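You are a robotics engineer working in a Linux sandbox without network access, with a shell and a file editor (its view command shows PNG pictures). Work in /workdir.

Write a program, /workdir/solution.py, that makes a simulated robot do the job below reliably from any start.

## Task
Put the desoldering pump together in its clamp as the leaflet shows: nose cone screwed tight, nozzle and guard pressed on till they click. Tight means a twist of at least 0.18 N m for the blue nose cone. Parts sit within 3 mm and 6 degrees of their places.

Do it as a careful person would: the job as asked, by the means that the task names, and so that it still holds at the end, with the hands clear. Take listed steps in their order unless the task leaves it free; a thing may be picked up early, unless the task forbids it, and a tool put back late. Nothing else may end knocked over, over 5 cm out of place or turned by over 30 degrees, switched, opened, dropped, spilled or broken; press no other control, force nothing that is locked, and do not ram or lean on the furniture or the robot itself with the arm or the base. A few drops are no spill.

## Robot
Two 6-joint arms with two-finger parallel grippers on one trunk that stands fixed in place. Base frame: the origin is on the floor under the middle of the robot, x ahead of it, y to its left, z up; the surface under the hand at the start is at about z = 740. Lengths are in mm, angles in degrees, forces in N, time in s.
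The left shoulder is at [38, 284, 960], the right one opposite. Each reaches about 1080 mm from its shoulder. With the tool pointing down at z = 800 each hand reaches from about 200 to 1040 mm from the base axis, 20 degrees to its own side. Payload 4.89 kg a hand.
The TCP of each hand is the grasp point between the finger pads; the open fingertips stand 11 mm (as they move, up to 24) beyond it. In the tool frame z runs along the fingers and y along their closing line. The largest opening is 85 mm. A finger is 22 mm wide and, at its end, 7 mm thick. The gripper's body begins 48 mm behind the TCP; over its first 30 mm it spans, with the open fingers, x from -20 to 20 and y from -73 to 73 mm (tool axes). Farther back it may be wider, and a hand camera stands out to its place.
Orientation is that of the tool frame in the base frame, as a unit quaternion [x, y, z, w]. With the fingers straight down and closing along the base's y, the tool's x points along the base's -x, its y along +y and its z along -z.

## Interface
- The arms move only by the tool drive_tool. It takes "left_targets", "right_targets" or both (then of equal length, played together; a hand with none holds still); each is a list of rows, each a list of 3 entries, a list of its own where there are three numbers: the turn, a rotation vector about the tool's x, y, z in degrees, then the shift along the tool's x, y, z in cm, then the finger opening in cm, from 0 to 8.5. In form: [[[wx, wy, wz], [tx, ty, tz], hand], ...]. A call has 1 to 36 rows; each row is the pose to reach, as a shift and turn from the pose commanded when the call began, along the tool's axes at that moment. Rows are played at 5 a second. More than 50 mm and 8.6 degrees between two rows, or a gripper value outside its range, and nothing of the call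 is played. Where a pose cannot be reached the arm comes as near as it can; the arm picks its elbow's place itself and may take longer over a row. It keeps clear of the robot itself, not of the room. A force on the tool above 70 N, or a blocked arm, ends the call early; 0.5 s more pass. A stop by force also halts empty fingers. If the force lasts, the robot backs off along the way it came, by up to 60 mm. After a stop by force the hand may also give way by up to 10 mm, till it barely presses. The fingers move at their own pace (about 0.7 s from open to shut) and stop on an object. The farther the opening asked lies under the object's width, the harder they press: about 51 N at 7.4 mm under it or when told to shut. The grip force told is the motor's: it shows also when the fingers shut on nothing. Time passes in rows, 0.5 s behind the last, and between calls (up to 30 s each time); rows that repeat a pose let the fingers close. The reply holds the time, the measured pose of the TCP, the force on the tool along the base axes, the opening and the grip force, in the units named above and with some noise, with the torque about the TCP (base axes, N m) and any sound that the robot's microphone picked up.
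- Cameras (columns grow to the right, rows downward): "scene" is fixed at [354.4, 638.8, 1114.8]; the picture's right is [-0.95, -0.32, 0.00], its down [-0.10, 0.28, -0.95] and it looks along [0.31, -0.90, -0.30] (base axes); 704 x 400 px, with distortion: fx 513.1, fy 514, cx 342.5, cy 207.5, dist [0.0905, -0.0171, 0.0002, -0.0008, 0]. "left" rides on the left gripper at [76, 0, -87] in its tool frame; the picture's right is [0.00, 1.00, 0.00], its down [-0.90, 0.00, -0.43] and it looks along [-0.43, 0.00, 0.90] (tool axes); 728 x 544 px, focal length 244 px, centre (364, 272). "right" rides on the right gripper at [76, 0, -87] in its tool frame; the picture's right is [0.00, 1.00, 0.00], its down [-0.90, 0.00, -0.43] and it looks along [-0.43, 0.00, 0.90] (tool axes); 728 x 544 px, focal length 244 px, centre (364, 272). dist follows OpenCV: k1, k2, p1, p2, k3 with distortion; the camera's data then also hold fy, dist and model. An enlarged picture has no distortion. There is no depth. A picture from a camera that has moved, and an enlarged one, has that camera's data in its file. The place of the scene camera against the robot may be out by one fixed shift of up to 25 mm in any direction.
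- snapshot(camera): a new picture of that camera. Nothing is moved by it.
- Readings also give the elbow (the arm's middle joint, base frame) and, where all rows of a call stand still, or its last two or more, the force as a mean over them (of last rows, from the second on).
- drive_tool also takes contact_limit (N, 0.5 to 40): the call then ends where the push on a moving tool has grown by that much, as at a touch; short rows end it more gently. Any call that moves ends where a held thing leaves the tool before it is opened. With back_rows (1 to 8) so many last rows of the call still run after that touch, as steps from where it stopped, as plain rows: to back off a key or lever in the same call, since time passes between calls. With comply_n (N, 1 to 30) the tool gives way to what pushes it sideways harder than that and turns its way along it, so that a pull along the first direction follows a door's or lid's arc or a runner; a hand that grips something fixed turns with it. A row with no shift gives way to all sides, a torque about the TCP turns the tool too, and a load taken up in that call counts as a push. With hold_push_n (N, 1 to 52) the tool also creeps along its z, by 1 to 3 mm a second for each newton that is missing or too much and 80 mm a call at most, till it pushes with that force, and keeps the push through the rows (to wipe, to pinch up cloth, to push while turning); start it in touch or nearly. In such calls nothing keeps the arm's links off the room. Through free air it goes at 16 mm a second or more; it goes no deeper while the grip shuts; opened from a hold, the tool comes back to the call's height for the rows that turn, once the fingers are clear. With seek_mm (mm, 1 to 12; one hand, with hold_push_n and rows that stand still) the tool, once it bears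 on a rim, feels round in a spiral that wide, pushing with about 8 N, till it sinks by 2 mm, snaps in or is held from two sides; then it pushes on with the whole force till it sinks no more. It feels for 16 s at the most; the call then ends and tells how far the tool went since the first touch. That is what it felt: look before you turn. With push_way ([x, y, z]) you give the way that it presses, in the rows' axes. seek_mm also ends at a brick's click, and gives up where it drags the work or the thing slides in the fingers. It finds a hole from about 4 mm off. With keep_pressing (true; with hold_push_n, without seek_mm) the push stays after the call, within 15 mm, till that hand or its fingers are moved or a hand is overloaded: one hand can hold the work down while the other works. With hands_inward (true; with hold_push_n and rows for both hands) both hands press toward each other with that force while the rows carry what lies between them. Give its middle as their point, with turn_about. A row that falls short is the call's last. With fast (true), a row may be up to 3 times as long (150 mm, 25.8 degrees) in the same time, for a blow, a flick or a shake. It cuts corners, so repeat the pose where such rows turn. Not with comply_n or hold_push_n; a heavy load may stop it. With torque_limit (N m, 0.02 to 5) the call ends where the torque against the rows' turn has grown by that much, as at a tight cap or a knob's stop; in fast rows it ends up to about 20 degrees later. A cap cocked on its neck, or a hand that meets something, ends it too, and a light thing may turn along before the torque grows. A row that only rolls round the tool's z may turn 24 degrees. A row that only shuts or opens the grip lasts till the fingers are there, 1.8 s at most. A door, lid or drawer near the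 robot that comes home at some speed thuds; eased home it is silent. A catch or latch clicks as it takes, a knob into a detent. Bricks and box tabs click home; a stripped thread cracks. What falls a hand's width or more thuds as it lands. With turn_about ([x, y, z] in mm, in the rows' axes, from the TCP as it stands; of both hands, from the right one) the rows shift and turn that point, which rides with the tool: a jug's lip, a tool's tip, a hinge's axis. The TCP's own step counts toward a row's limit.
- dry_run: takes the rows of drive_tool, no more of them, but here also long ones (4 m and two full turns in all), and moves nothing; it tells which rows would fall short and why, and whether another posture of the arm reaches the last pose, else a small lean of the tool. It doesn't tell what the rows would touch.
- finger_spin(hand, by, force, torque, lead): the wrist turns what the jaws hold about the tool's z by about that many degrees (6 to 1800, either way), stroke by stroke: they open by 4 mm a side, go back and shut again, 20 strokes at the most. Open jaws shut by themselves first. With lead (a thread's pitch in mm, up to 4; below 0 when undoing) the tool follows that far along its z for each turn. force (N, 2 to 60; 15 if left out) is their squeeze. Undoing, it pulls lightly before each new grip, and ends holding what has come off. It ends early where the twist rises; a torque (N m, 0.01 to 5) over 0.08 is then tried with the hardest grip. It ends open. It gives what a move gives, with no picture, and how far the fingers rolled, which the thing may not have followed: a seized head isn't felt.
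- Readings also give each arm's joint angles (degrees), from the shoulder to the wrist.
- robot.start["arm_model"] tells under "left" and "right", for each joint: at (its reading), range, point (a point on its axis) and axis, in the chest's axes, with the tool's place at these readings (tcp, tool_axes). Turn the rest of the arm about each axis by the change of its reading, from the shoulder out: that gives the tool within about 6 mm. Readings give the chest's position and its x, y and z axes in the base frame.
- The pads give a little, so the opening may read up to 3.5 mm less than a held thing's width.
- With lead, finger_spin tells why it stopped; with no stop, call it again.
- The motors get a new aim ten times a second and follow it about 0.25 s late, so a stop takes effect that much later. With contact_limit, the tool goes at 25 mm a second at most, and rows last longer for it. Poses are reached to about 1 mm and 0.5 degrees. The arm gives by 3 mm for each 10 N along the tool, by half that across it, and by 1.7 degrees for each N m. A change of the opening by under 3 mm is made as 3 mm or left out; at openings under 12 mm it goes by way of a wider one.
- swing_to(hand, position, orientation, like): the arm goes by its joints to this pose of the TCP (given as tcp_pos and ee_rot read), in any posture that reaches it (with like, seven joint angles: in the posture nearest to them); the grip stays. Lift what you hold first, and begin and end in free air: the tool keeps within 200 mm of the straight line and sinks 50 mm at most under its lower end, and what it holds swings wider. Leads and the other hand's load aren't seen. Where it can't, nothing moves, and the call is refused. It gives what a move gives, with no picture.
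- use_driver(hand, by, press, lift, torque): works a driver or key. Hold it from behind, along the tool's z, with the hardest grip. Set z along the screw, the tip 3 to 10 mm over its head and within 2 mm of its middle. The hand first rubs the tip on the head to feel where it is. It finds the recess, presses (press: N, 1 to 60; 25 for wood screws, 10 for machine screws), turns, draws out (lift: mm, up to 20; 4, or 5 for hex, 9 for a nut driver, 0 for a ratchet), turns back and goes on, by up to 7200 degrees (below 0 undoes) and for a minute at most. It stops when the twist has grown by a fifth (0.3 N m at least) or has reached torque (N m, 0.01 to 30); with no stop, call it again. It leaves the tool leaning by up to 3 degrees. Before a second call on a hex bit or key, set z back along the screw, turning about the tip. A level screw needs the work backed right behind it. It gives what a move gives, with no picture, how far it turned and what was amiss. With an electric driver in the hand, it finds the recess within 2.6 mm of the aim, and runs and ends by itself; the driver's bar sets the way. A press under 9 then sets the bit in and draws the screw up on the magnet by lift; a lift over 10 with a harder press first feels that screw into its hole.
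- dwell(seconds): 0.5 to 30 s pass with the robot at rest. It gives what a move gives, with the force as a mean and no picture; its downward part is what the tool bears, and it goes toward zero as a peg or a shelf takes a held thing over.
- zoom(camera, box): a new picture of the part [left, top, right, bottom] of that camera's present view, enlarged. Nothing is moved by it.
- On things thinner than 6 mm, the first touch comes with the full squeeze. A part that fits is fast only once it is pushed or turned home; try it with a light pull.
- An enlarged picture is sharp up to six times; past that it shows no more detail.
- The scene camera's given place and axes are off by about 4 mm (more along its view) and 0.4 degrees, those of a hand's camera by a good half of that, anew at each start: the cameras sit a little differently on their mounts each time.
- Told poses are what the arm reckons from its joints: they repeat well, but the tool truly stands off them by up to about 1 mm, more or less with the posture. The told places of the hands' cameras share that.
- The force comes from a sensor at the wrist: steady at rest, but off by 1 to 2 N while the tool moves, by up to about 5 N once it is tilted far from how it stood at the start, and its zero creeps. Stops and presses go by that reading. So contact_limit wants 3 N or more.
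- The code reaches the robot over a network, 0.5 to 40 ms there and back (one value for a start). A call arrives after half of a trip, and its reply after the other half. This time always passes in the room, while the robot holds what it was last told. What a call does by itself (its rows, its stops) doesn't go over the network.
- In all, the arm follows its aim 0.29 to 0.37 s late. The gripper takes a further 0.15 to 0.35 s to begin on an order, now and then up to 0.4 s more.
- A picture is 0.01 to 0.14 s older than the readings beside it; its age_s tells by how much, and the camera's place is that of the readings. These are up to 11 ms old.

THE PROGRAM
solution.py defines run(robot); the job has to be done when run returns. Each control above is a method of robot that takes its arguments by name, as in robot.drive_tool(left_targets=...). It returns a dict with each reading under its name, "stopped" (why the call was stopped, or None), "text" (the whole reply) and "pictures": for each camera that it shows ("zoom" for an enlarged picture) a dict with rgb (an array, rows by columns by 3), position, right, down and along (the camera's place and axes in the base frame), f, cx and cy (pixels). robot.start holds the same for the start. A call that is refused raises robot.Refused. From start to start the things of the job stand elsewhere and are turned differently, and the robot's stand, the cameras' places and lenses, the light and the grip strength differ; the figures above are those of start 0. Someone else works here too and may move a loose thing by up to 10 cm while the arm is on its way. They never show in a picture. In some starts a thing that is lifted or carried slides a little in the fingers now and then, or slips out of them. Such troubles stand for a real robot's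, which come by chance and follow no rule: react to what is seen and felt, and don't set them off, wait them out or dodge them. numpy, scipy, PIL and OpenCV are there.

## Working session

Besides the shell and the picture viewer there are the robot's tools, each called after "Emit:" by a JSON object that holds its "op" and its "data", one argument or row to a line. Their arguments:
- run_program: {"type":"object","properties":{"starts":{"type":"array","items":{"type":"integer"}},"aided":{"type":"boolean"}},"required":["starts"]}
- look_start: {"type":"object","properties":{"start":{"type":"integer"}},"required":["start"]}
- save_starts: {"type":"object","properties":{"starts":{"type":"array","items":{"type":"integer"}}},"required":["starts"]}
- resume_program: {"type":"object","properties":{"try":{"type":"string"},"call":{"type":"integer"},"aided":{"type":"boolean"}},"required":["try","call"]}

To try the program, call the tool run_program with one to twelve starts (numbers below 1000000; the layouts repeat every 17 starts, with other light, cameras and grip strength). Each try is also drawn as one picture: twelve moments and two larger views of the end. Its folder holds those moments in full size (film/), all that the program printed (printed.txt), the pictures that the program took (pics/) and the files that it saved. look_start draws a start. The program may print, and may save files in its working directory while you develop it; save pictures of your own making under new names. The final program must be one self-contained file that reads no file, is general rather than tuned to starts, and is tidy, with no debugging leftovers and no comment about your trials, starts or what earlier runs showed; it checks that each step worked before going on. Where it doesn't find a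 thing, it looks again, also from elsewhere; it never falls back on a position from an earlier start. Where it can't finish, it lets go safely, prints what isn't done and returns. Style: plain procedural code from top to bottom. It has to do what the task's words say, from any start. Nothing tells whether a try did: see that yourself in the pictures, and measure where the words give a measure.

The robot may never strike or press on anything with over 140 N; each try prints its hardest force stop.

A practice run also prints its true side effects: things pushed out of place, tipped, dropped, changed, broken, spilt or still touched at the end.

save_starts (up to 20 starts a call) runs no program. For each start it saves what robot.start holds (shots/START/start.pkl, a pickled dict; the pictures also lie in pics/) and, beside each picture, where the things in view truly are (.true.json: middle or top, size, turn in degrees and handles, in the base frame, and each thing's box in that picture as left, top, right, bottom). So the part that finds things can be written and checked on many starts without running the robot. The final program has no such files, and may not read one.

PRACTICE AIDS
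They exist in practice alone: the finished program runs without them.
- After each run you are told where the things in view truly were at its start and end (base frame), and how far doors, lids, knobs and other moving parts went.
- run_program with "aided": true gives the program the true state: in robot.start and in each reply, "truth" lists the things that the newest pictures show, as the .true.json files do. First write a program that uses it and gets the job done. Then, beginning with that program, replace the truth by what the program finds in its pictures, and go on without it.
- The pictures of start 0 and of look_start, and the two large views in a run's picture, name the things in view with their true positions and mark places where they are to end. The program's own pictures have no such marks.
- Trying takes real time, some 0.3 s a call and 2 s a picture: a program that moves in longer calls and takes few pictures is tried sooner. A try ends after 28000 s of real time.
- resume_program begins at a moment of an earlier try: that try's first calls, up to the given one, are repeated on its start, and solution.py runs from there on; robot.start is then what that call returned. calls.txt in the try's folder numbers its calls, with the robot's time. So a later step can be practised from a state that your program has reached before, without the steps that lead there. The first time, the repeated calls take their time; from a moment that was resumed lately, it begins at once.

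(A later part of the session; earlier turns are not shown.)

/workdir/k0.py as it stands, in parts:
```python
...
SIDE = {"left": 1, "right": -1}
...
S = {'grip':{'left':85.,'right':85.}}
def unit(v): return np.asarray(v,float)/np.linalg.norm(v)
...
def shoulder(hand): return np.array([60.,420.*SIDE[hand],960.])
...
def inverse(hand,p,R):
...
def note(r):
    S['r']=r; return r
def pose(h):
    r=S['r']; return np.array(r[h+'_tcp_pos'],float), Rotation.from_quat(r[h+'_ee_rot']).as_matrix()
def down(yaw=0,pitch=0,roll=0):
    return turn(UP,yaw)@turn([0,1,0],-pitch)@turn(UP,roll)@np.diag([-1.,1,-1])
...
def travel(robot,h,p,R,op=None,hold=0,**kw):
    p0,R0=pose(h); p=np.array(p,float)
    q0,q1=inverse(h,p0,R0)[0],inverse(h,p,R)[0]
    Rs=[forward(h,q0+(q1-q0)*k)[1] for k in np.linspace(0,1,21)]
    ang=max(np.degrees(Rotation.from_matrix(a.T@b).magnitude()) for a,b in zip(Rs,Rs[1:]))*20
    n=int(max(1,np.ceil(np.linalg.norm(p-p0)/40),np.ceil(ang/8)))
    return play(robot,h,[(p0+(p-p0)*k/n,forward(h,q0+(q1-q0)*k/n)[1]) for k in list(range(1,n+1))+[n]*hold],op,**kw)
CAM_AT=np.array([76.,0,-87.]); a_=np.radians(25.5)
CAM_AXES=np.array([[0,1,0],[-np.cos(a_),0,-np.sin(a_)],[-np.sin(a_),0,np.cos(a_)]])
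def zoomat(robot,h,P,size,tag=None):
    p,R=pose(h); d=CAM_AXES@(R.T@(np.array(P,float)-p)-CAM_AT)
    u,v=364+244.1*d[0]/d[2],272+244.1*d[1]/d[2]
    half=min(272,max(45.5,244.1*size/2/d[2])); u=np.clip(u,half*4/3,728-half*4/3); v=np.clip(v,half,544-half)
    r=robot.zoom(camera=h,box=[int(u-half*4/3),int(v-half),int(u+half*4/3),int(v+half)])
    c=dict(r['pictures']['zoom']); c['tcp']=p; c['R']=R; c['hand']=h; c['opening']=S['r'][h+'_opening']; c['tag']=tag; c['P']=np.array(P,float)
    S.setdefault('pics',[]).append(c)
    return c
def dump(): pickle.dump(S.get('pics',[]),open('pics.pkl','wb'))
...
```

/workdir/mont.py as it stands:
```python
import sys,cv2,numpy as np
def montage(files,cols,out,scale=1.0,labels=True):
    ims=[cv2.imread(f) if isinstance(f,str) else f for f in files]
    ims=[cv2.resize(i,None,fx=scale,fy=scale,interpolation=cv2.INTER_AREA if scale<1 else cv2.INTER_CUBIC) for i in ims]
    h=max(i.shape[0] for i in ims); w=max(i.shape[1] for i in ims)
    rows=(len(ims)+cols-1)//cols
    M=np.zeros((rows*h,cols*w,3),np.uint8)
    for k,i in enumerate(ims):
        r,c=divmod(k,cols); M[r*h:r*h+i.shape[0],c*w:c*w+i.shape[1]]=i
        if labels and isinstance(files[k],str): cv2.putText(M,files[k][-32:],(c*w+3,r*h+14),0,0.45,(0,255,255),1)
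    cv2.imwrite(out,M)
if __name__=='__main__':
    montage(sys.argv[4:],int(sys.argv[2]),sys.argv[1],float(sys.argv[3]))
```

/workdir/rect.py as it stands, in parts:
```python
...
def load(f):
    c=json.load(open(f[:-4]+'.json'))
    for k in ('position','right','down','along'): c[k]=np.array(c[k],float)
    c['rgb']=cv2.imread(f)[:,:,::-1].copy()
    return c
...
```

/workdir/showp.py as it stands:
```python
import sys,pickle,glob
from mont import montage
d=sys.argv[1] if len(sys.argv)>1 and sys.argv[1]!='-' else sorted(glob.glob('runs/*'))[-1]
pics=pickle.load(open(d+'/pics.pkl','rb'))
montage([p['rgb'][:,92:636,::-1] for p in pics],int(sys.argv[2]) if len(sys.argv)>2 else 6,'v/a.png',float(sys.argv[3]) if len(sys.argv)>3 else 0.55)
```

```bash
cd /workdir && d=$(ls -d runs/* | tail -1); cut -c1-220 $d/log.txt; python showp.py - 6 0.5
```

```text
 271.9 1000.0 [633.8, -101.1, 1000.1] F [-0.8, 0.5, -0.3] Tz -0.02 op 54.4 0.0  
 276.4 788.0 [638.3, -247.4, 787.8] F [-0.1, 0.2, 0.5] Tz 0.0 op 34.4 0.0  
 278.2 grip 0.4 [638.3, -247.4, 787.9] F [-0.2, 0.2, 0.5] Tz 0.0 op 11.8 40.7  
 279.7 818.0 [638.1, -247.4, 817.9] F [-0.8, -0.1, -0.2] Tz -0.02 op 11.8 41.3  
 282.8 1000.0 [634.7, -100.2, 999.0] F [-0.4, -0.5, 0.1] Tz 0.01 op 11.8 40.7  
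 283.8 959.0 [634.4, -101.0, 959.1] F [0.0, -0.1, 0.3] Tz 0.02 op 11.8 40.7  
 285.3  [634.2, -101.0, 957.3] F [-0.3, 0.2, 0.9] Tz 0.03 op 11.8 40.3  
 286.7  [634.2, -100.9, 956.6] F [-0.4, 0.0, 2.9] Tz 0.02 op 11.8 40.8  
 288.1  [634.3, -100.9, 955.8] F [-0.6, 0.1, 5.3] Tz 0.02 op 11.8 40.6  
 289.6  [634.1, -100.7, 955.6] F [-1.4, 0.1, 8.5] Tz 0.01 op 11.8 40.5  
 291.0  [633.8, -100.5, 955.3] F [-2.5, -0.1, 12.1] Tz 0.01 op 11.8 41.0  
 292.4  [633.7, -100.4, 955.1] F [-2.9, -1.0, 17.4] Tz 0.01 op 11.8 40.6  
 293.9  [633.4, -100.4, 953.2] F [-4.9, 1.8, 18.2] Tz 0.01 op 11.8 41.2  
 295.3  [633.7, -100.2, 950.4] F [-4.9, 1.7, 16.4] Tz 0.01 op 11.8 40.9  {'heard': 'snap'}
 296.8  [633.5, -100.3, 948.9] F [-5.3, 1.5, 16.9] Tz 0.02 op 11.8 40.9  
 298.2  [633.5, -100.3, 948.9] F [-5.7, 1.2, 20.0] Tz 0.02 op 11.8 40.7  
 299.6  [633.6, -100.2, 948.7] F [-6.7, 1.0, 23.8] Tz 0.02 op 11.8 40.6  
 301.1  [633.6, -100.1, 948.6] F [-7.7, 0.4, 28.0] Tz 0.02 op 11.8 40.8  
 302.5  [633.8, -100.1, 947.6] F [-7.6, 0.3, 30.4] Tz 0.02 op 11.8 41.0  
 304.0  [634.0, -100.0, 947.1] F [-5.8, 0.0, 32.7] Tz 0.02 op 11.8 41.2  
 305.4  [634.0, -100.0, 947.0] F [-6.9, -0.4, 37.9] Tz 0.02 op 11.8 41.0  
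 306.8  [634.0, -100.0, 946.9] F [-7.4, -0.4, 40.2] Tz 0.01 op 11.8 40.9  
 309.3 grip 30.0 [634.1, -100.0, 947.0] F [-0.2, 0.3, 0.4] Tz 0.01 op 29.6 0.1  
 315.3 784.0 [621.6, -315.1, 785.0] F [-0.5, 0.0, 0.6] Tz 0.0 op 39.6 0.1  
 317.1 grip 6.0 [621.6, -315.1, 785.0] F [-0.4, -0.1, 0.8] Tz 0.0 op 17.8 41.3  
 318.4 814.0 [620.8, -315.0, 813.7] F [-0.8, -0.2, -0.1] Tz -0.01 op 17.8 40.3  
 321.8 1000.0 [633.6, -100.5, 999.6] F [-0.4, -0.4, 0.6] Tz 0.0 op 17.8 40.5  
 322.7 981.0 [634.6, -101.8, 981.1] F [0.1, 0.0, 0.8] Tz 0.01 op 17.8 40.8  
 324.1 971.0 [633.5, -100.9, 970.7] F [-0.4, 0.1, 0.5] Tz 0.02 op 17.8 40.9  
 325.6  [633.6, -101.0, 968.5] F [-0.3, 0.1, 0.8] Tz 0.01 op 17.8 40.4  
 327.0  [633.4, -100.8, 966.7] F [-0.4, 0.2, 0.8] Tz 0.02 op 17.8 41.1  
 328.4  [633.9, -100.9, 965.2] F [-0.3, 1.0, 1.3] Tz 0.02 op 17.8 40.4  
 329.9  [633.7, -100.6, 963.1] F [-0.5, 0.4, 0.4] Tz 0.01 op 17.8 41.0  
 331.3  [633.7, -100.3, 961.0] F [-0.2, 0.2, 0.4] Tz 0.01 op 17.8 41.0  
 332.8  [633.7, -100.5, 959.1] F [-0.1, -0.3, 0.5] Tz 0.01 op 17.8 40.4  
 334.2  [633.9, -100.4, 957.0] F [-0.5, 0.4, 0.9] Tz 0.01 op 17.8 40.5  
 335.6  [634.1, -100.4, 956.6] F [-0.3, 0.1, 4.1] Tz 0.0 op 17.8 41.3  
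 337.1  [633.9, -99.9, 955.7] F [-1.5, 0.4, 7.2] Tz 0.01 op 17.8 40.7  {'heard': 'snap'}
 338.5  [633.9, -99.8, 955.7] F [-2.1, -0.9, 10.9] Tz 0.01 op 17.8 40.6  
 339.9  [633.8, -100.0, 955.7] F [-2.4, 1.0, 15.1] Tz 0.01 op 17.8 40.9  
 341.4  [633.8, -99.8, 955.6] F [-3.5, -1.4, 19.4] Tz 0.01 op 17.8 40.8  
 342.8  [633.8, -100.0, 955.6] F [-4.1, -0.1, 24.2] Tz 0.01 op 17.8 40.6  
 344.3  [633.8, -99.8, 955.5] F [-4.8, -2.2, 26.3] Tz 0.01 op 17.8 40.7  
 345.7  [634.0, -99.9, 955.2] F [-4.2, -0.4, 29.0] Tz 0.01 op 17.8 41.0  
 347.1  [634.2, -99.8, 953.4] F [-4.9, -1.9, 30.4] Tz 0.0 op 17.0 40.9  
 348.6  [634.4, -100.0, 952.7] F [-2.4, 0.0, 32.2] Tz 0.02 op 17.0 41.0  
 350.0  [634.3, -100.0, 951.1] F [-2.3, -0.1, 33.5] Tz 0.01 op 17.0 41.0  
 352.1 grip 35.0 [635.3, -100.0, 950.0] F [-0.4, 0.0, 0.8] Tz 0.0 op 35.5 0.0  
```

View /workdir/v/a.png

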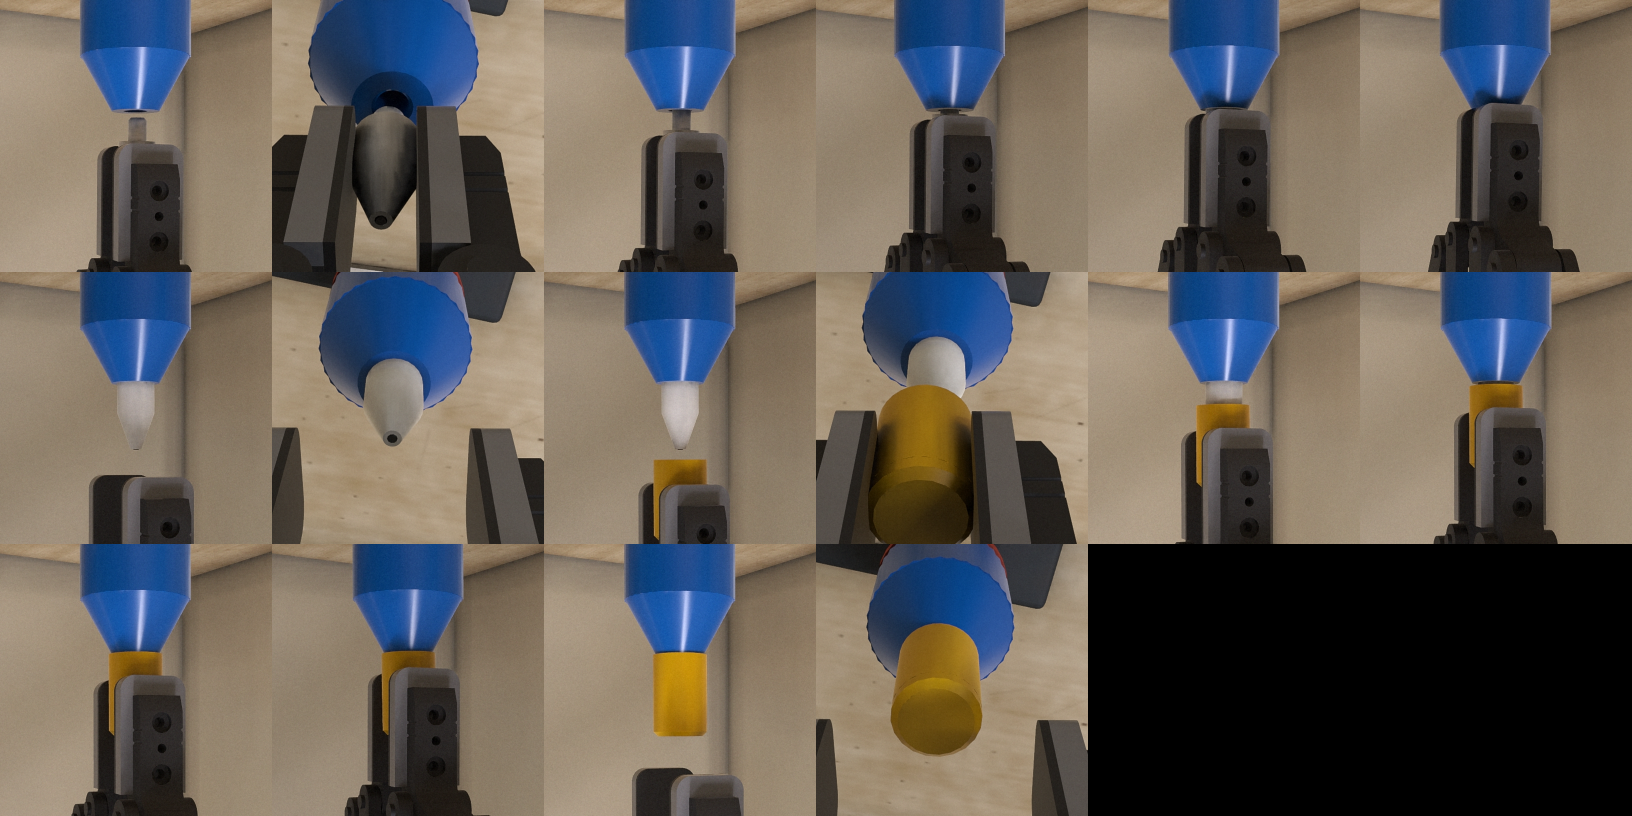

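```bash
cd /workdir && python - <<'E'
import pickle,numpy as np,cv2
from mont import montage
ims=[]
for s in (4,25,26,29):
    P=pickle.load(open(f'runs/007_start{s}/pics.pkl','rb'))
    print(s,[(p['tag'],p['hand'][0]) for p in P])
    ims+=[p['rgb'][:,:,::-1] for p in P if p['tag']=='survey']
montage(ims[:12],4,'v/a.png',0.6)
E
```

```text
4 [('survey0', 'l'), ('survey', 'l'), ('survey', 'l'), ('cal', 'l'), ('cal', 'l'), ('cal', 'l'), ('cal', 'l'), ('cal', 'l'), ('cal', 'l'), ('cal', 'l'), ('spring', 'l'), ('spring', 'l'), ('spring', 'l'), ('spring', 'l'), ('orange', 'l'), ('orange', 'l'), ('orange', 'l'), ('orange', 'l'), ('seal', 'l'), ('seal', 'l'), ('seal', 'l'), ('seal', 'l'), ('gasket', 'l'), ('gasket', 'l'), ('gasket', 'l'), ('gasket', 'l'), ('survey0', 'r'), ('survey', 'r'), ('survey', 'r'), ('cal', 'r'), ('cal', 'r'), ('cal', 'r'), ('cal', 'r'), ('cal', 'r'), ('cal', 'r'), ('cal', 'r'), ('cone', 'r'), ('cone', 'r'), ('cone', 'r'), ('cone', 'r'), ('white', 'r'), ('white', 'r'), ('white', 'r'), ('white', 'r'), ('guard', 'r'), ('guard', 'r'), ('guard', 'r'), ('guard', 'r')]
25 [('survey0', 'l'), ('survey', 'l'), ('survey', 'l'), ('cal', 'l'), ('cal', 'l'), ('cal', 'l'), ('cal', 'l'), ('cal', 'l'), ('cal', 'l'), ('cal', 'l'), ('spring', 'l'), ('spring', 'l'), ('spring', 'l'), ('spring', 'l'), ('orange', 'l'), ('orange', 'l'), ('orange', 'l'), ('orange', 'l'), ('seal', 'l'), ('seal', 'l'), ('seal', 'l'), ('seal', 'l'), ('gasket', 'l'), ('gasket', 'l'), ('gasket', 'l'), ('gasket', 'l'), ('survey0', 'r'), ('survey', 'r'), ('survey', 'r'), ('cal', 'r'), ('cal', 'r'), ('cal', 'r'), ('cal', 'r'), ('cal', 'r'), ('cal', 'r'), ('cal', 'r'), ('cone', 'r'), ('cone', 'r'), ('cone', 'r'), ('cone', 'r'), ('white', 'r'), ('white', 'r'), ('white', 'r'), ('white', 'r'), ('guard',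 'r'), ('guard', 'r'), ('guard', 'r'), ('guard', 'r')]
26 [('survey0', 'l'), ('survey', 'l'), ('survey', 'l'), ('cal', 'l'), ('cal', 'l'), ('cal', 'l'), ('cal', 'l'), ('cal', 'l'), ('cal', 'l'), ('cal', 'l'), ('spring', 'l'), ('spring', 'l'), ('spring', 'l'), ('spring', 'l'), ('orange', 'l'), ('orange', 'l'), ('orange', 'l'), ('orange', 'l'), ('seal', 'l'), ('seal', 'l'), ('seal', 'l'), ('seal', 'l'), ('gasket', 'l'), ('gasket', 'l'), ('gasket', 'l'), ('gasket', 'l'), ('survey0', 'r'), ('survey', 'r'), ('survey', 'r'), ('cal', 'r'), ('cal', 'r'), ('cal', 'r'), ('cal', 'r'), ('cal', 'r'), ('cal', 'r'), ('cal', 'r'), ('cone', 'r'), ('cone', 'r'), ('cone', 'r'), ('cone', 'r'), ('white', 'r'), ('white', 'r'), ('white', 'r'), ('white', 'r'), ('guard', 'r'), ('guard', 'r'), ('guard', 'r'), ('guard', 'r')]
29 [('survey0', 'l'), ('survey', 'l'), ('survey', 'l'), ('cal', 'l'), ('cal', 'l'), ('cal', 'l'), ('cal', 'l'), ('cal', 'l'), ('cal', 'l'), ('cal', 'l'), ('spring', 'l'), ('spring', 'l'), ('spring', 'l'), ('spring', 'l'), ('orange', 'l'), ('orange', 'l'), ('orange', 'l'), ('orange', 'l'), ('seal', 'l'), ('seal', 'l'), ('seal', 'l'), ('seal', 'l'), ('gasket', 'l'), ('gasket', 'l'), ('gasket', 'l'), ('gasket', 'l'), ('survey0', 'r'), ('survey', 'r'), ('survey', 'r'), ('cal', 'r'), ('cal', 'r'), ('cal', 'r'), ('cal', 'r'), ('cal', 'r'), ('cal', 'r'), ('cal', 'r'), ('cone', 'r'), ('cone', 'r'), ('cone', 'r'), ('cone', 'r'), ('white', 'r'), ('white', 'r'), ('white', 'r'), ('white', 'r'), ('guard', 'r'), ('guard', 'r'), ('guard', 'r'), ('guard', 'r')]
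```

View /workdir/v/a.png

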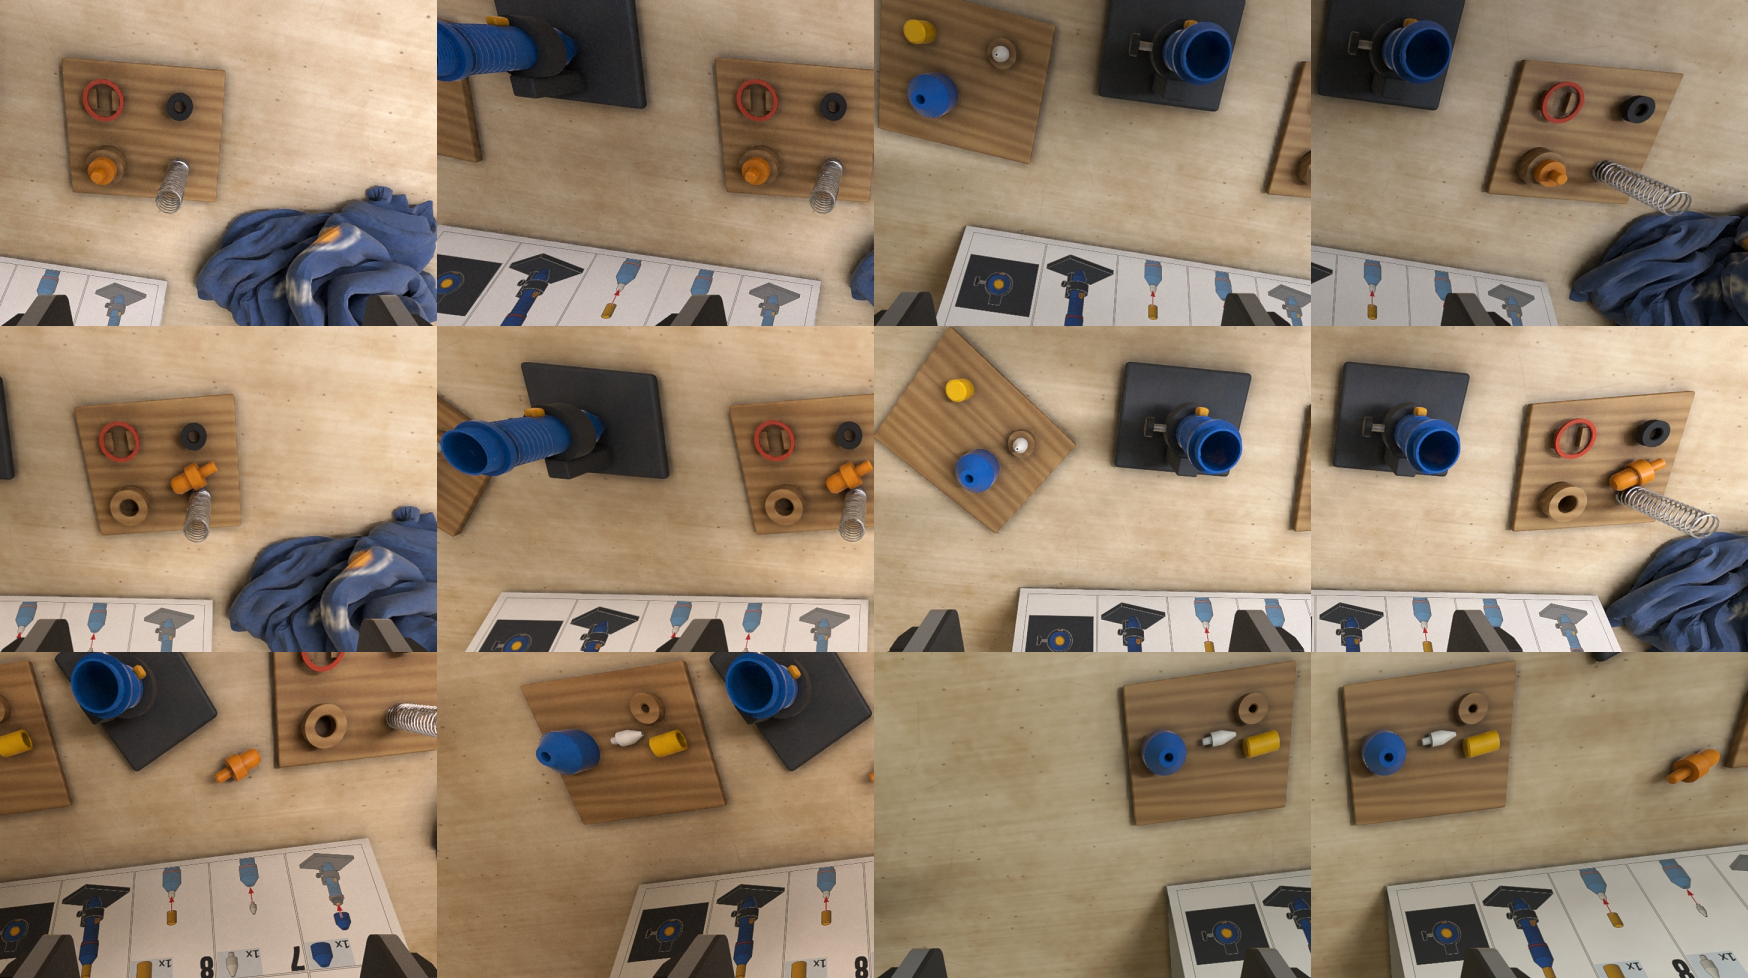

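```bash
cd /workdir && cat k0.py > solution.py; cat >> solution.py <<'E'
def clip(h,p,R):
    p=np.array(p,float)
    while inverse(h,p,R)[1]<15: p-=10*unit((p-shoulder(h))*[1,1,0])
    return p
def keep(c,h,tag):
    p,R=pose(h); c=dict(c); c.update(tcp=p,R=R,hand=h,opening=S['r'][h+'_opening'],tag=tag); S.setdefault('pics',[]).append(c)
def run(robot):
    note(robot.start); D=down(0); T={}
    for h in SIDE: travel(robot,h,[690,160*SIDE[h],1060],D,hold=1)
    for h in SIDE:
        r=robot.snapshot(camera=h); keep(r['pictures'][h],h,'full')
        for t in r['truth']: T[t['name']]=t
        keep(robot.zoom(camera=h,box=[170,60,558,350])['pictures']['zoom'],h,'tile')
    S['pics'][0]['truth']=list(T.values())
    def where(n): return np.array([t for k,t in T.items() if n in k][0]['middle'],float)
    for h in SIDE: travel(robot,h,[560,380*SIDE[h],1080],D)
    B=where('barrel')*[1,1,0]+[0,0,887]
    for h,names in (('left',('spring','orange','seal','gasket')),('right',('cone','white','guard'))):
        s=SIDE[h]
        for off,R in (([-40,60*s,130],D),([-10,0,60],D),([0,0,60],down(80)),([0,0,60],down(-80)),([50,50*s,50],D),(None,down(-55*s,45)),(None,down(10*s,45))):
            travel(robot,h,clip(h,B+(off if off is not None else -70*R[:,2]),R),R,hold=1); zoomat(robot,h,B-[0,0,8],70,'cal')
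        R=down(-50*s,40); travel(robot,h,B+[0,0,25]-300*R@CAM_AXES[2]-R@CAM_AT,R,hold=1); zoomat(robot,h,B+[0,0,25],90,'watch')
        for n in names:
            P=where(n)
            for off in ([-60,110*s],[40,-70*s]):
                travel(robot,h,clip(h,[*(P[:2]+off),1000],D),D,hold=1); zoomat(robot,h,P,130 if n=='spring' else 80,n)
                S['pics'][-1]['now']=S['r']['truth'] if 'truth' in S['r'] else None
        travel(robot,h,[560,380*s,1080],D)
    dump()
E
python - <<'E'
import pickle
print(pickle.load(open('/workdir/runs/007_start26/pics.pkl','rb'))[0]['truth'][:3])
E
```

```text
[{'name': 'clamped pump barrel', 'centre': [626.0, 98.0, 813.0], 'size': [116.0, 96.0, 147.0], 'yaw': -147.0, 'tilt': 0, 'foot_top_z': [740.0, 887.0]}, {'name': 'long steel spring', 'centre': [649.0, 333.0, 796.0], 'size': [22.0, 21.0, 93.0], 'yaw': -84.0, 'tilt': 0, 'foot_top_z': [750.0, 843.0]}, {'name': 'orange piston', 'centre': [694.0, 187.0, 752.0], 'size': [24.0, 24.0, 46.0], 'yaw': -160.0, 'tilt': 77, 'foot_top_z': [731.0, 774.0]}]
```

```bash
cd /workdir && sed -i "s/\['middle'\]/['centre']/; /\['now'\]/d" solution.py
```

```text
(no output)
```

Emit:
{"op": "run_program", "data": {
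  "starts": [34,35,36,37,38,39,40,41,42],
  "aided": true
}}

```text
start 34: the program ran to its end; ended at 92 s after 70 calls; force stops 0; side effects: none; picture: runs/015_start34/film.png
truly, at the start (base frame, mm): clamped pump barrel middle [634.0, -42.0, 813.0], turned 70.0 degrees; long steel spring middle [664.0, 172.0, 796.0], turned -101.0 degrees; orange piston middle [651.0, 103.0, 775.0], turned -101.0 degrees; black piston seal middle [603.0, 184.0, 762.0], turned -101.0 degrees; red fibre gasket middle [590.0, 115.0, 760.0], turned -101.0 degrees; blue nose cone middle [664.0, -181.0, 772.0], turned -33.0 degrees; white nozzle middle [644.0, -279.0, 756.0], turned -169.0 degrees; yellow nozzle guard middle [615.0, -232.0, 759.0], turned 86.0 degrees; nozzle rest middle [624.0, -233.0, 751.0], turned -80.0 degrees; piston rest middle [628.0, 143.0, 755.0], turned -101.0 degrees; blue work t-shirt middle [752.0, 356.0, 783.0], its own corners (two of the hem, then the upper outer ends) [[870.0, 288.0, 742.0], [759.0, 358.0, 741.0], [783.0, 487.0, 741.0], [761.0, 244.0, 741.0]], the middle of its top edge [635.0, 389.0, 743.0], 14% lying open; desoldering pump leaflet middle [861.0, -41.0, 873.0], turned -96.0 degrees
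truly, at the end (base frame, mm): clamped pump barrel middle [634.0, -42.0, 813.0], turned 70.0 degrees; long steel spring middle [664.0, 172.0, 796.0], turned -101.0 degrees; orange piston middle [651.0, 103.0, 775.0], turned -101.0 degrees; black piston seal middle [603.0, 184.0, 762.0], turned -101.0 degrees; red fibre gasket middle [590.0, 115.0, 760.0], turned -101.0 degrees; blue nose cone middle [664.0, -181.0, 772.0], turned -33.0 degrees; white nozzle middle [644.0, -279.0, 756.0], turned -169.0 degrees; yellow nozzle guard middle [615.0, -232.0, 759.0], turned 86.0 degrees; blue work t-shirt middle [752.0, 356.0, 783.0], its own corners (two of the hem, then the upper outer ends) [[870.0, 288.0, 742.0], [759.0, 358.0, 741.0], [783.0, 487.0, 741.0], [761.0, 244.0, 741.0]], the middle of its top edge [635.0, 389.0, 743.0], 14% lying open; nozzle rest middle [624.0, -233.0, 751.0], turned -80.0 degrees; piston rest middle [628.0, 143.0, 755.0], turned -101.0 degrees

start 35: the program ran to its end; ended at 92 s after 70 calls; force stops 0; side effects: none; picture: runs/015_start35/film.png
truly, at the start (base frame, mm): clamped pump barrel middle [631.0, -16.0, 813.0], turned -98.0 degrees; long steel spring middle [697.0, 215.0, 796.0], turned -97.0 degrees; orange piston middle [689.0, 145.0, 775.0], turned -97.0 degrees; black piston seal middle [636.0, 223.0, 762.0], turned -97.0 degrees; red fibre gasket middle [627.0, 153.0, 760.0], turned -97.0 degrees; blue nose cone middle [705.0, -200.0, 772.0], turned 74.0 degrees; white nozzle middle [653.0, -153.0, 756.0], turned -22.0 degrees; yellow nozzle guard middle [631.0, -217.0, 763.0], turned -92.0 degrees; nozzle rest middle [664.0, -183.0, 751.0], turned -92.0 degrees; piston rest middle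 [663.0, 184.0, 755.0], turned -97.0 degrees; desoldering pump leaflet middle [893.0, -10.0, 873.0], turned -79.0 degrees
truly, at the end (base frame, mm): clamped pump barrel middle [631.0, -16.0, 813.0], turned -98.0 degrees; long steel spring middle [697.0, 215.0, 796.0], turned -97.0 degrees; orange piston middle [689.0, 145.0, 775.0], turned -97.0 degrees; black piston seal middle [636.0, 223.0, 762.0], turned -97.0 degrees; red fibre gasket middle [627.0, 153.0, 760.0], turned -97.0 degrees; blue nose cone middle [705.0, -200.0, 772.0], turned 74.0 degrees; white nozzle middle [653.0, -153.0, 756.0], turned -22.0 degrees; yellow nozzle guard middle [631.0, -217.0, 763.0], turned -92.0 degrees; blue work t-shirt middle [778.0, 412.0, 783.0], its own corners (two of the hem, then the upper outer ends) [[899.0, 350.0, 742.0], [784.0, 415.0, 741.0], [803.0, 545.0, 741.0], [792.0, 301.0, 741.0]], the middle of its top edge [660.0, 440.0, 743.0], 14% lying open; piston rest middle [663.0, 184.0, 755.0], turned -97.0 degrees; nozzle rest middle [664.0, -183.0, 751.0], turned -92.0 degrees

start 36: the program ran to its end; ended at 89 s after 70 calls; force stops 0; side effects: none; picture: runs/015_start36/film.png
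truly, at the start (base frame, mm): clamped pump barrel middle [712.0, 88.0, 813.0], turned -72.0 degrees; long steel spring middle [716.0, 288.0, 796.0], turned -82.0 degrees; orange piston middle [727.0, 219.0, 775.0], turned -82.0 degrees; black piston seal middle [655.0, 279.0, 762.0], turned -82.0 degrees; red fibre gasket middle [665.0, 209.0, 760.0], turned -82.0 degrees; blue nose cone middle [743.0, -136.0, 772.0], turned 141.0 degrees; white nozzle middle [761.0, -68.0, 756.0], turned -123.0 degrees; yellow nozzle guard middle [795.0, -58.0, 759.0], turned -150.0 degrees; blue work t-shirt middle [755.0, 493.0, 783.0], its own corners (two of the hem, then the upper outer ends) [[885.0, 453.0, 742.0], [761.0, 497.0, 741.0], [757.0, 628.0, 741.0], [789.0, 386.0, 741.0]], the middle of its top edge [634.0, 500.0, 743.0], 14% lying open; piston rest middle [692.0, 249.0, 755.0], turned -82.0 degrees; nozzle rest middle [757.0, -112.0, 751.0], turned -83.0 degrees
truly, at the end (base frame, mm): clamped pump barrel middle [712.0, 88.0, 813.0], turned -72.0 degrees; long steel spring middle [716.0, 288.0, 796.0], turned -82.0 degrees; orange piston middle [727.0, 219.0, 775.0], turned -82.0 degrees; black piston seal middle [655.0, 279.0, 762.0], turned -82.0 degrees; red fibre gasket middle [665.0, 209.0, 760.0], turned -82.0 degrees; blue nose cone middle [743.0, -136.0, 772.0], turned 141.0 degrees; white nozzle middle [761.0, -68.0, 756.0], turned -123.0 degrees; yellow nozzle guard middle [795.0, -58.0, 759.0], turned -150.0 degrees; blue work t-shirt middle [755.0, 493.0, 783.0], its own corners (two of the hem, then the upper outer ends) [[885.0, 453.0, 742.0], [761.0, 497.0, 741.0], [757.0, 628.0, 741.0], [789.0, 386.0, 741.0]], the middle of its top edge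 [634.0, 500.0, 743.0], 14% lying open; piston rest middle [692.0, 249.0, 755.0], turned -82.0 degrees

start 37: the program ran to its end; ended at 94 s after 70 calls; force stops 0; side effects: none; picture: runs/015_start37/film.png
truly, at the start (base frame, mm): clamped pump barrel middle [662.0, -14.0, 813.0], turned 127.0 degrees; long steel spring middle [700.0, 226.0, 796.0], turned -85.0 degrees; orange piston middle [706.0, 156.0, 775.0], turned -85.0 degrees; black piston seal middle [638.0, 221.0, 762.0], turned -85.0 degrees; red fibre gasket middle [644.0, 151.0, 760.0], turned -85.0 degrees; blue nose cone middle [724.0, -206.0, 772.0], turned -88.0 degrees; white nozzle middle [663.0, -174.0, 769.0], turned -88.0 degrees; yellow nozzle guard middle [731.0, -162.0, 759.0], turned -84.0 degrees; blue work t-shirt middle [790.0, 405.0, 783.0], its own corners (two of the hem, then the upper outer ends) [[911.0, 342.0, 742.0], [797.0, 407.0, 741.0], [815.0, 537.0, 741.0], [805.0, 293.0, 741.0]], the middle of its top edge [672.0, 432.0, 743.0], 14% lying open; piston rest middle [673.0, 188.0, 755.0], turned -85.0 degrees; nozzle rest middle [696.0, -207.0, 751.0], turned -88.0 degrees; desoldering pump leaflet middle [914.0, 32.0, 873.0], turned -94.0 degrees
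truly, at the end (base frame, mm): clamped pump barrel middle [662.0, -14.0, 813.0], turned 127.0 degrees; long steel spring middle [700.0, 226.0, 796.0], turned -85.0 degrees; orange piston middle [706.0, 156.0, 775.0], turned -85.0 degrees; black piston seal middle [638.0, 221.0, 762.0], turned -85.0 degrees; red fibre gasket middle [644.0, 151.0, 760.0], turned -85.0 degrees; blue nose cone middle [724.0, -206.0, 772.0], turned -88.0 degrees; white nozzle middle [663.0, -174.0, 769.0], turned -88.0 degrees; yellow nozzle guard middle [731.0, -162.0, 759.0], turned -84.0 degrees; blue work t-shirt middle [790.0, 405.0, 783.0], its own corners (two of the hem, then the upper outer ends) [[911.0, 342.0, 742.0], [797.0, 407.0, 741.0], [815.0, 537.0, 741.0], [805.0, 293.0, 741.0]], the middle of its top edge [672.0, 432.0, 743.0], 14% lying open; nozzle rest middle [696.0, -207.0, 751.0], turned -88.0 degrees; piston rest middle [673.0, 188.0, 755.0], turned -85.0 degrees

start 38: the program ran to its end; ended at 90 s after 70 calls; force stops 0; side effects: none; picture: runs/015_start38/film.png
truly, at the start (base frame, mm): clamped pump barrel middle [633.0, -99.0, 813.0], turned -97.0 degrees; long steel spring middle [745.0, 129.0, 796.0], turned -94.0 degrees; orange piston middle [740.0, 59.0, 775.0], turned -94.0 degrees; black piston seal middle [683.0, 133.0, 762.0], turned -94.0 degrees; red fibre gasket middle [678.0, 63.0, 760.0], turned -94.0 degrees; blue nose cone middle [672.0, -312.0, 772.0], turned 81.0 degrees; white nozzle middle [638.0, -247.0, 769.0], turned -104.0 degrees; yellow nozzle guard middle [621.0, -315.0, 763.0], turned -104.0 degrees; piston rest middle [713.0, 96.0, 755.0], turned -94.0 degrees; nozzle rest middle [660.0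, -289.0, 751.0], turned -104.0 degrees; blue work t-shirt middle [875.0, 288.0, 783.0], its own corners (two of the hem, then the upper outer ends) [[979.0, 200.0, 742.0], [882.0, 289.0, 741.0], [929.0, 411.0, 741.0], [864.0, 177.0, 741.0]], the middle of its top edge [766.0, 341.0, 743.0], 14% lying open
truly, at the end (base frame, mm): clamped pump barrel middle [633.0, -99.0, 813.0], turned -97.0 degrees; long steel spring middle [745.0, 129.0, 796.0], turned -94.0 degrees; orange piston middle [740.0, 59.0, 775.0], turned -94.0 degrees; black piston seal middle [683.0, 133.0, 762.0], turned -94.0 degrees; red fibre gasket middle [678.0, 63.0, 760.0], turned -94.0 degrees; blue nose cone middle [672.0, -312.0, 772.0], turned 81.0 degrees; white nozzle middle [638.0, -247.0, 769.0], turned -104.0 degrees; yellow nozzle guard middle [621.0, -315.0, 763.0], turned -104.0 degrees; nozzle rest middle [660.0, -289.0, 751.0], turned -104.0 degrees; blue work t-shirt middle [875.0, 288.0, 783.0], its own corners (two of the hem, then the upper outer ends) [[979.0, 200.0, 742.0], [882.0, 289.0, 741.0], [929.0, 411.0, 741.0], [864.0, 177.0, 741.0]], the middle of its top edge [766.0, 341.0, 743.0], 14% lying open

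start 39: the program ran to its end; ended at 91 s after 70 calls; force stops 0; side effects: none; picture: runs/015_start39/film.png
truly, at the start (base frame, mm): clamped pump barrel middle [648.0, 63.0, 813.0], turned 169.0 degrees; long steel spring middle [661.0, 287.0, 796.0], turned -82.0 degrees; orange piston middle [671.0, 218.0, 775.0], turned -82.0 degrees; black piston seal middle [600.0, 279.0, 762.0], turned -82.0 degrees; red fibre gasket middle [609.0, 209.0, 760.0], turned -82.0 degrees; blue nose cone middle [744.0, -83.0, 772.0], turned -163.0 degrees; white nozzle middle [751.0, -148.0, 756.0], turned 145.0 degrees; yellow nozzle guard middle [691.0, -144.0, 759.0], turned -9.0 degrees; piston rest middle [636.0, 248.0, 755.0], turned -82.0 degrees; blue work t-shirt middle [729.0, 498.0, 783.0], its own corners (two of the hem, then the upper outer ends) [[857.0, 451.0, 742.0], [736.0, 501.0, 741.0], [739.0, 632.0, 741.0], [757.0, 389.0, 741.0]], the middle of its top edge [609.0, 511.0, 743.0], 14% lying open; nozzle rest middle [706.0, -127.0, 751.0], turned -78.0 degrees; desoldering pump leaflet middle [909.0, 122.0, 873.0], turned -85.0 degrees
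truly, at the end (base frame, mm): clamped pump barrel middle [648.0, 63.0, 813.0], turned 169.0 degrees; long steel spring middle [661.0, 287.0, 796.0], turned -82.0 degrees; orange piston middle [671.0, 218.0, 775.0], turned -82.0 degrees; black piston seal middle [600.0, 279.0, 762.0], turned -82.0 degrees; red fibre gasket middle [609.0, 209.0, 760.0], turned -82.0 degrees; blue nose cone middle [744.0, -83.0, 772.0], turned -163.0 degrees; white nozzle middle [751.0, -148.0, 756.0], turned 145.0 degrees; yellow nozzle guard middle [691.0, -144.0, 759.0], turned -9.0 degrees; blue work t-shirt middle [729.0, 498.0, 783.0], its own corners (two of the hem, then the upper outer ends) [[857.0, 451.0, 742.0], [736.0, 501.0, 741.0], [739.0, 632.0, 741.0], [757.0, 389.0, 741.0]], the middle of its top edge [609.0, 511.0, 743.0], 14% lying open; piston rest middle [636.0, 248.0, 755.0], turned -82.0 degrees; nozzle rest middle [706.0, -127.0, 751.0], turned -78.0 degrees

start 40: the program ran to its end; ended at 97 s after 70 calls; force stops 0; side effects: none; picture: runs/015_start40/film.png
truly, at the start (base frame, mm): clamped pump barrel middle [812.0, 49.0, 813.0], turned -6.0 degrees; long steel spring middle [778.0, 262.0, 796.0], turned -77.0 degrees; orange piston middle [794.0, 194.0, 775.0], turned -77.0 degrees; black piston seal middle [718.0, 248.0, 762.0], turned -77.0 degrees; red fibre gasket middle [733.0, 180.0, 760.0], turned -77.0 degrees; blue nose cone middle [881.0, -148.0, 772.0], turned -94.0 degrees; white nozzle middle [803.0, -184.0, 756.0], turned -18.0 degrees; yellow nozzle guard middle [825.0, -146.0, 759.0], turned 19.0 degrees; piston rest middle [757.0, 221.0, 755.0], turned -77.0 degrees; blue work t-shirt middle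 [822.0, 462.0, 783.0], its own corners (two of the hem, then the upper outer ends) [[953.0, 424.0, 742.0], [828.0, 465.0, 741.0], [821.0, 596.0, 741.0], [857.0, 356.0, 741.0]], the middle of its top edge [701.0, 466.0, 743.0], 14% lying open
truly, at the end (base frame, mm): clamped pump barrel middle [812.0, 49.0, 813.0], turned -6.0 degrees; long steel spring middle [778.0, 262.0, 796.0], turned -77.0 degrees; orange piston middle [794.0, 194.0, 775.0], turned -77.0 degrees; black piston seal middle [718.0, 248.0, 762.0], turned -77.0 degrees; red fibre gasket middle [733.0, 180.0, 760.0], turned -77.0 degrees; blue nose cone middle [881.0, -148.0, 772.0], turned -94.0 degrees; white nozzle middle [803.0, -184.0, 756.0], turned -18.0 degrees; yellow nozzle guard middle [825.0, -146.0, 759.0], turned 19.0 degrees; blue work t-shirt middle [822.0, 462.0, 783.0], its own corners (two of the hem, then the upper outer ends) [[953.0, 424.0, 742.0], [828.0, 465.0, 741.0], [821.0, 596.0, 741.0], [857.0, 356.0, 741.0]], the middle of its top edge [701.0, 466.0, 743.0], 14% lying open; piston rest middle [757.0, 221.0, 755.0], turned -77.0 degrees

start 41: the program ran to its end; ended at 89 s after 70 calls; force stops 0; side effects: none; picture: runs/015_start41/film.png
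truly, at the start (base frame, mm): clamped pump barrel middle [610.0, -6.0, 813.0], turned 156.0 degrees; long steel spring middle [657.0, 218.0, 796.0], turned -97.0 degrees; orange piston middle [648.0, 149.0, 775.0], turned -97.0 degrees; black piston seal middle [596.0, 226.0, 762.0], turned -97.0 degrees; red fibre gasket middle [587.0, 157.0, 760.0], turned -97.0 degrees; blue nose cone middle [641.0, -230.0, 772.0], turned -112.0 degrees; white nozzle middle [583.0, -143.0, 756.0], turned -31.0 degrees; yellow nozzle guard middle [588.0, -230.0, 763.0], turned -95.0 degrees; nozzle rest middle [623.0, -198.0, 751.0], turned -95.0 degrees; piston rest middle [623.0, 187.0, 755.0], turned -97.0 degrees; desoldering pump leaflet middle [858.0, -65.0, 873.0], turned -88.0 degrees; blue work t-shirt middle [762.0, 399.0, 783.0], its own corners (two of the hem, then the upper outer ends) [[879.0, 328.0, 742.0], [769.0, 401.0, 741.0], [796.0, 529.0, 741.0], [769.0, 287.0, 741.0]], the middle of its top edge [646.0, 434.0, 743.0], 14% lying open
truly, at the end (base frame, mm): clamped pump barrel middle [610.0, -6.0, 813.0], turned 156.0 degrees; long steel spring middle [657.0, 218.0, 796.0], turned -97.0 degrees; orange piston middle [648.0, 149.0, 775.0], turned -97.0 degrees; black piston seal middle [596.0, 226.0, 762.0], turned -97.0 degrees; red fibre gasket middle [587.0, 157.0, 760.0], turned -97.0 degrees; blue nose cone middle [641.0, -230.0, 772.0], turned -112.0 degrees; white nozzle middle [583.0, -143.0, 756.0], turned -31.0 degrees; yellow nozzle guard middle [588.0, -230.0, 763.0], turned -95.0 degrees; blue work t-shirt middle [762.0, 399.0, 783.0], its own corners (two of the hem, then the upper outer ends) [[879.0, 328.0, 742.0], [769.0, 401.0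, 741.0], [796.0, 529.0, 741.0], [769.0, 287.0, 741.0]], the middle of its top edge [646.0, 434.0, 743.0], 14% lying open; nozzle rest middle [623.0, -198.0, 751.0], turned -95.0 degrees; piston rest middle [623.0, 187.0, 755.0], turned -97.0 degrees

start 42: the program ran to its end; ended at 90 s after 70 calls; force stops 0; side effects: none; picture: runs/015_start42/film.png
truly, at the start (base frame, mm): clamped pump barrel middle [676.0, -88.0, 813.0], turned -95.0 degrees; long steel spring middle [746.0, 153.0, 796.0], turned -86.0 degrees; orange piston middle [722.0, 147.0, 762.0], turned 28.0 degrees; black piston seal middle [684.0, 148.0, 762.0], turned -86.0 degrees; red fibre gasket middle [689.0, 78.0, 760.0], turned -86.0 degrees; blue nose cone middle [718.0, -283.0, 772.0], turned -32.0 degrees; white nozzle middle [694.0, -240.0, 769.0], turned -133.0 degrees; yellow nozzle guard middle [646.0, -290.0, 763.0], turned -133.0 degrees; nozzle rest middle [693.0, -287.0, 751.0], turned -133.0 degrees; piston rest middle [719.0, 115.0, 755.0], turned -86.0 degrees
truly, at the end (base frame, mm): clamped pump barrel middle [676.0, -88.0, 813.0], turned -95.0 degrees; long steel spring middle [746.0, 153.0, 796.0], turned -86.0 degrees; orange piston middle [722.0, 147.0, 762.0], turned 28.0 degrees; black piston seal middle [684.0, 148.0, 762.0], turned -86.0 degrees; red fibre gasket middle [689.0, 78.0, 760.0], turned -86.0 degrees; blue nose cone middle [718.0, -283.0, 772.0], turned -32.0 degrees; white nozzle middle [694.0, -240.0, 769.0], turned -133.0 degrees; yellow nozzle guard middle [646.0, -290.0, 763.0], turned -133.0 degrees; nozzle rest middle [693.0, -287.0, 751.0], turned -133.0 degrees; blue work t-shirt middle [870.0, 327.0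, 783.0], its own corners (two of the hem, then the upper outer ends) [[981.0, 247.0, 742.0], [877.0, 328.0, 741.0], [914.0, 454.0, 741.0], [868.0, 215.0, 741.0]], the middle of its top edge [757.0, 371.0, 743.0], 14% lying open
```

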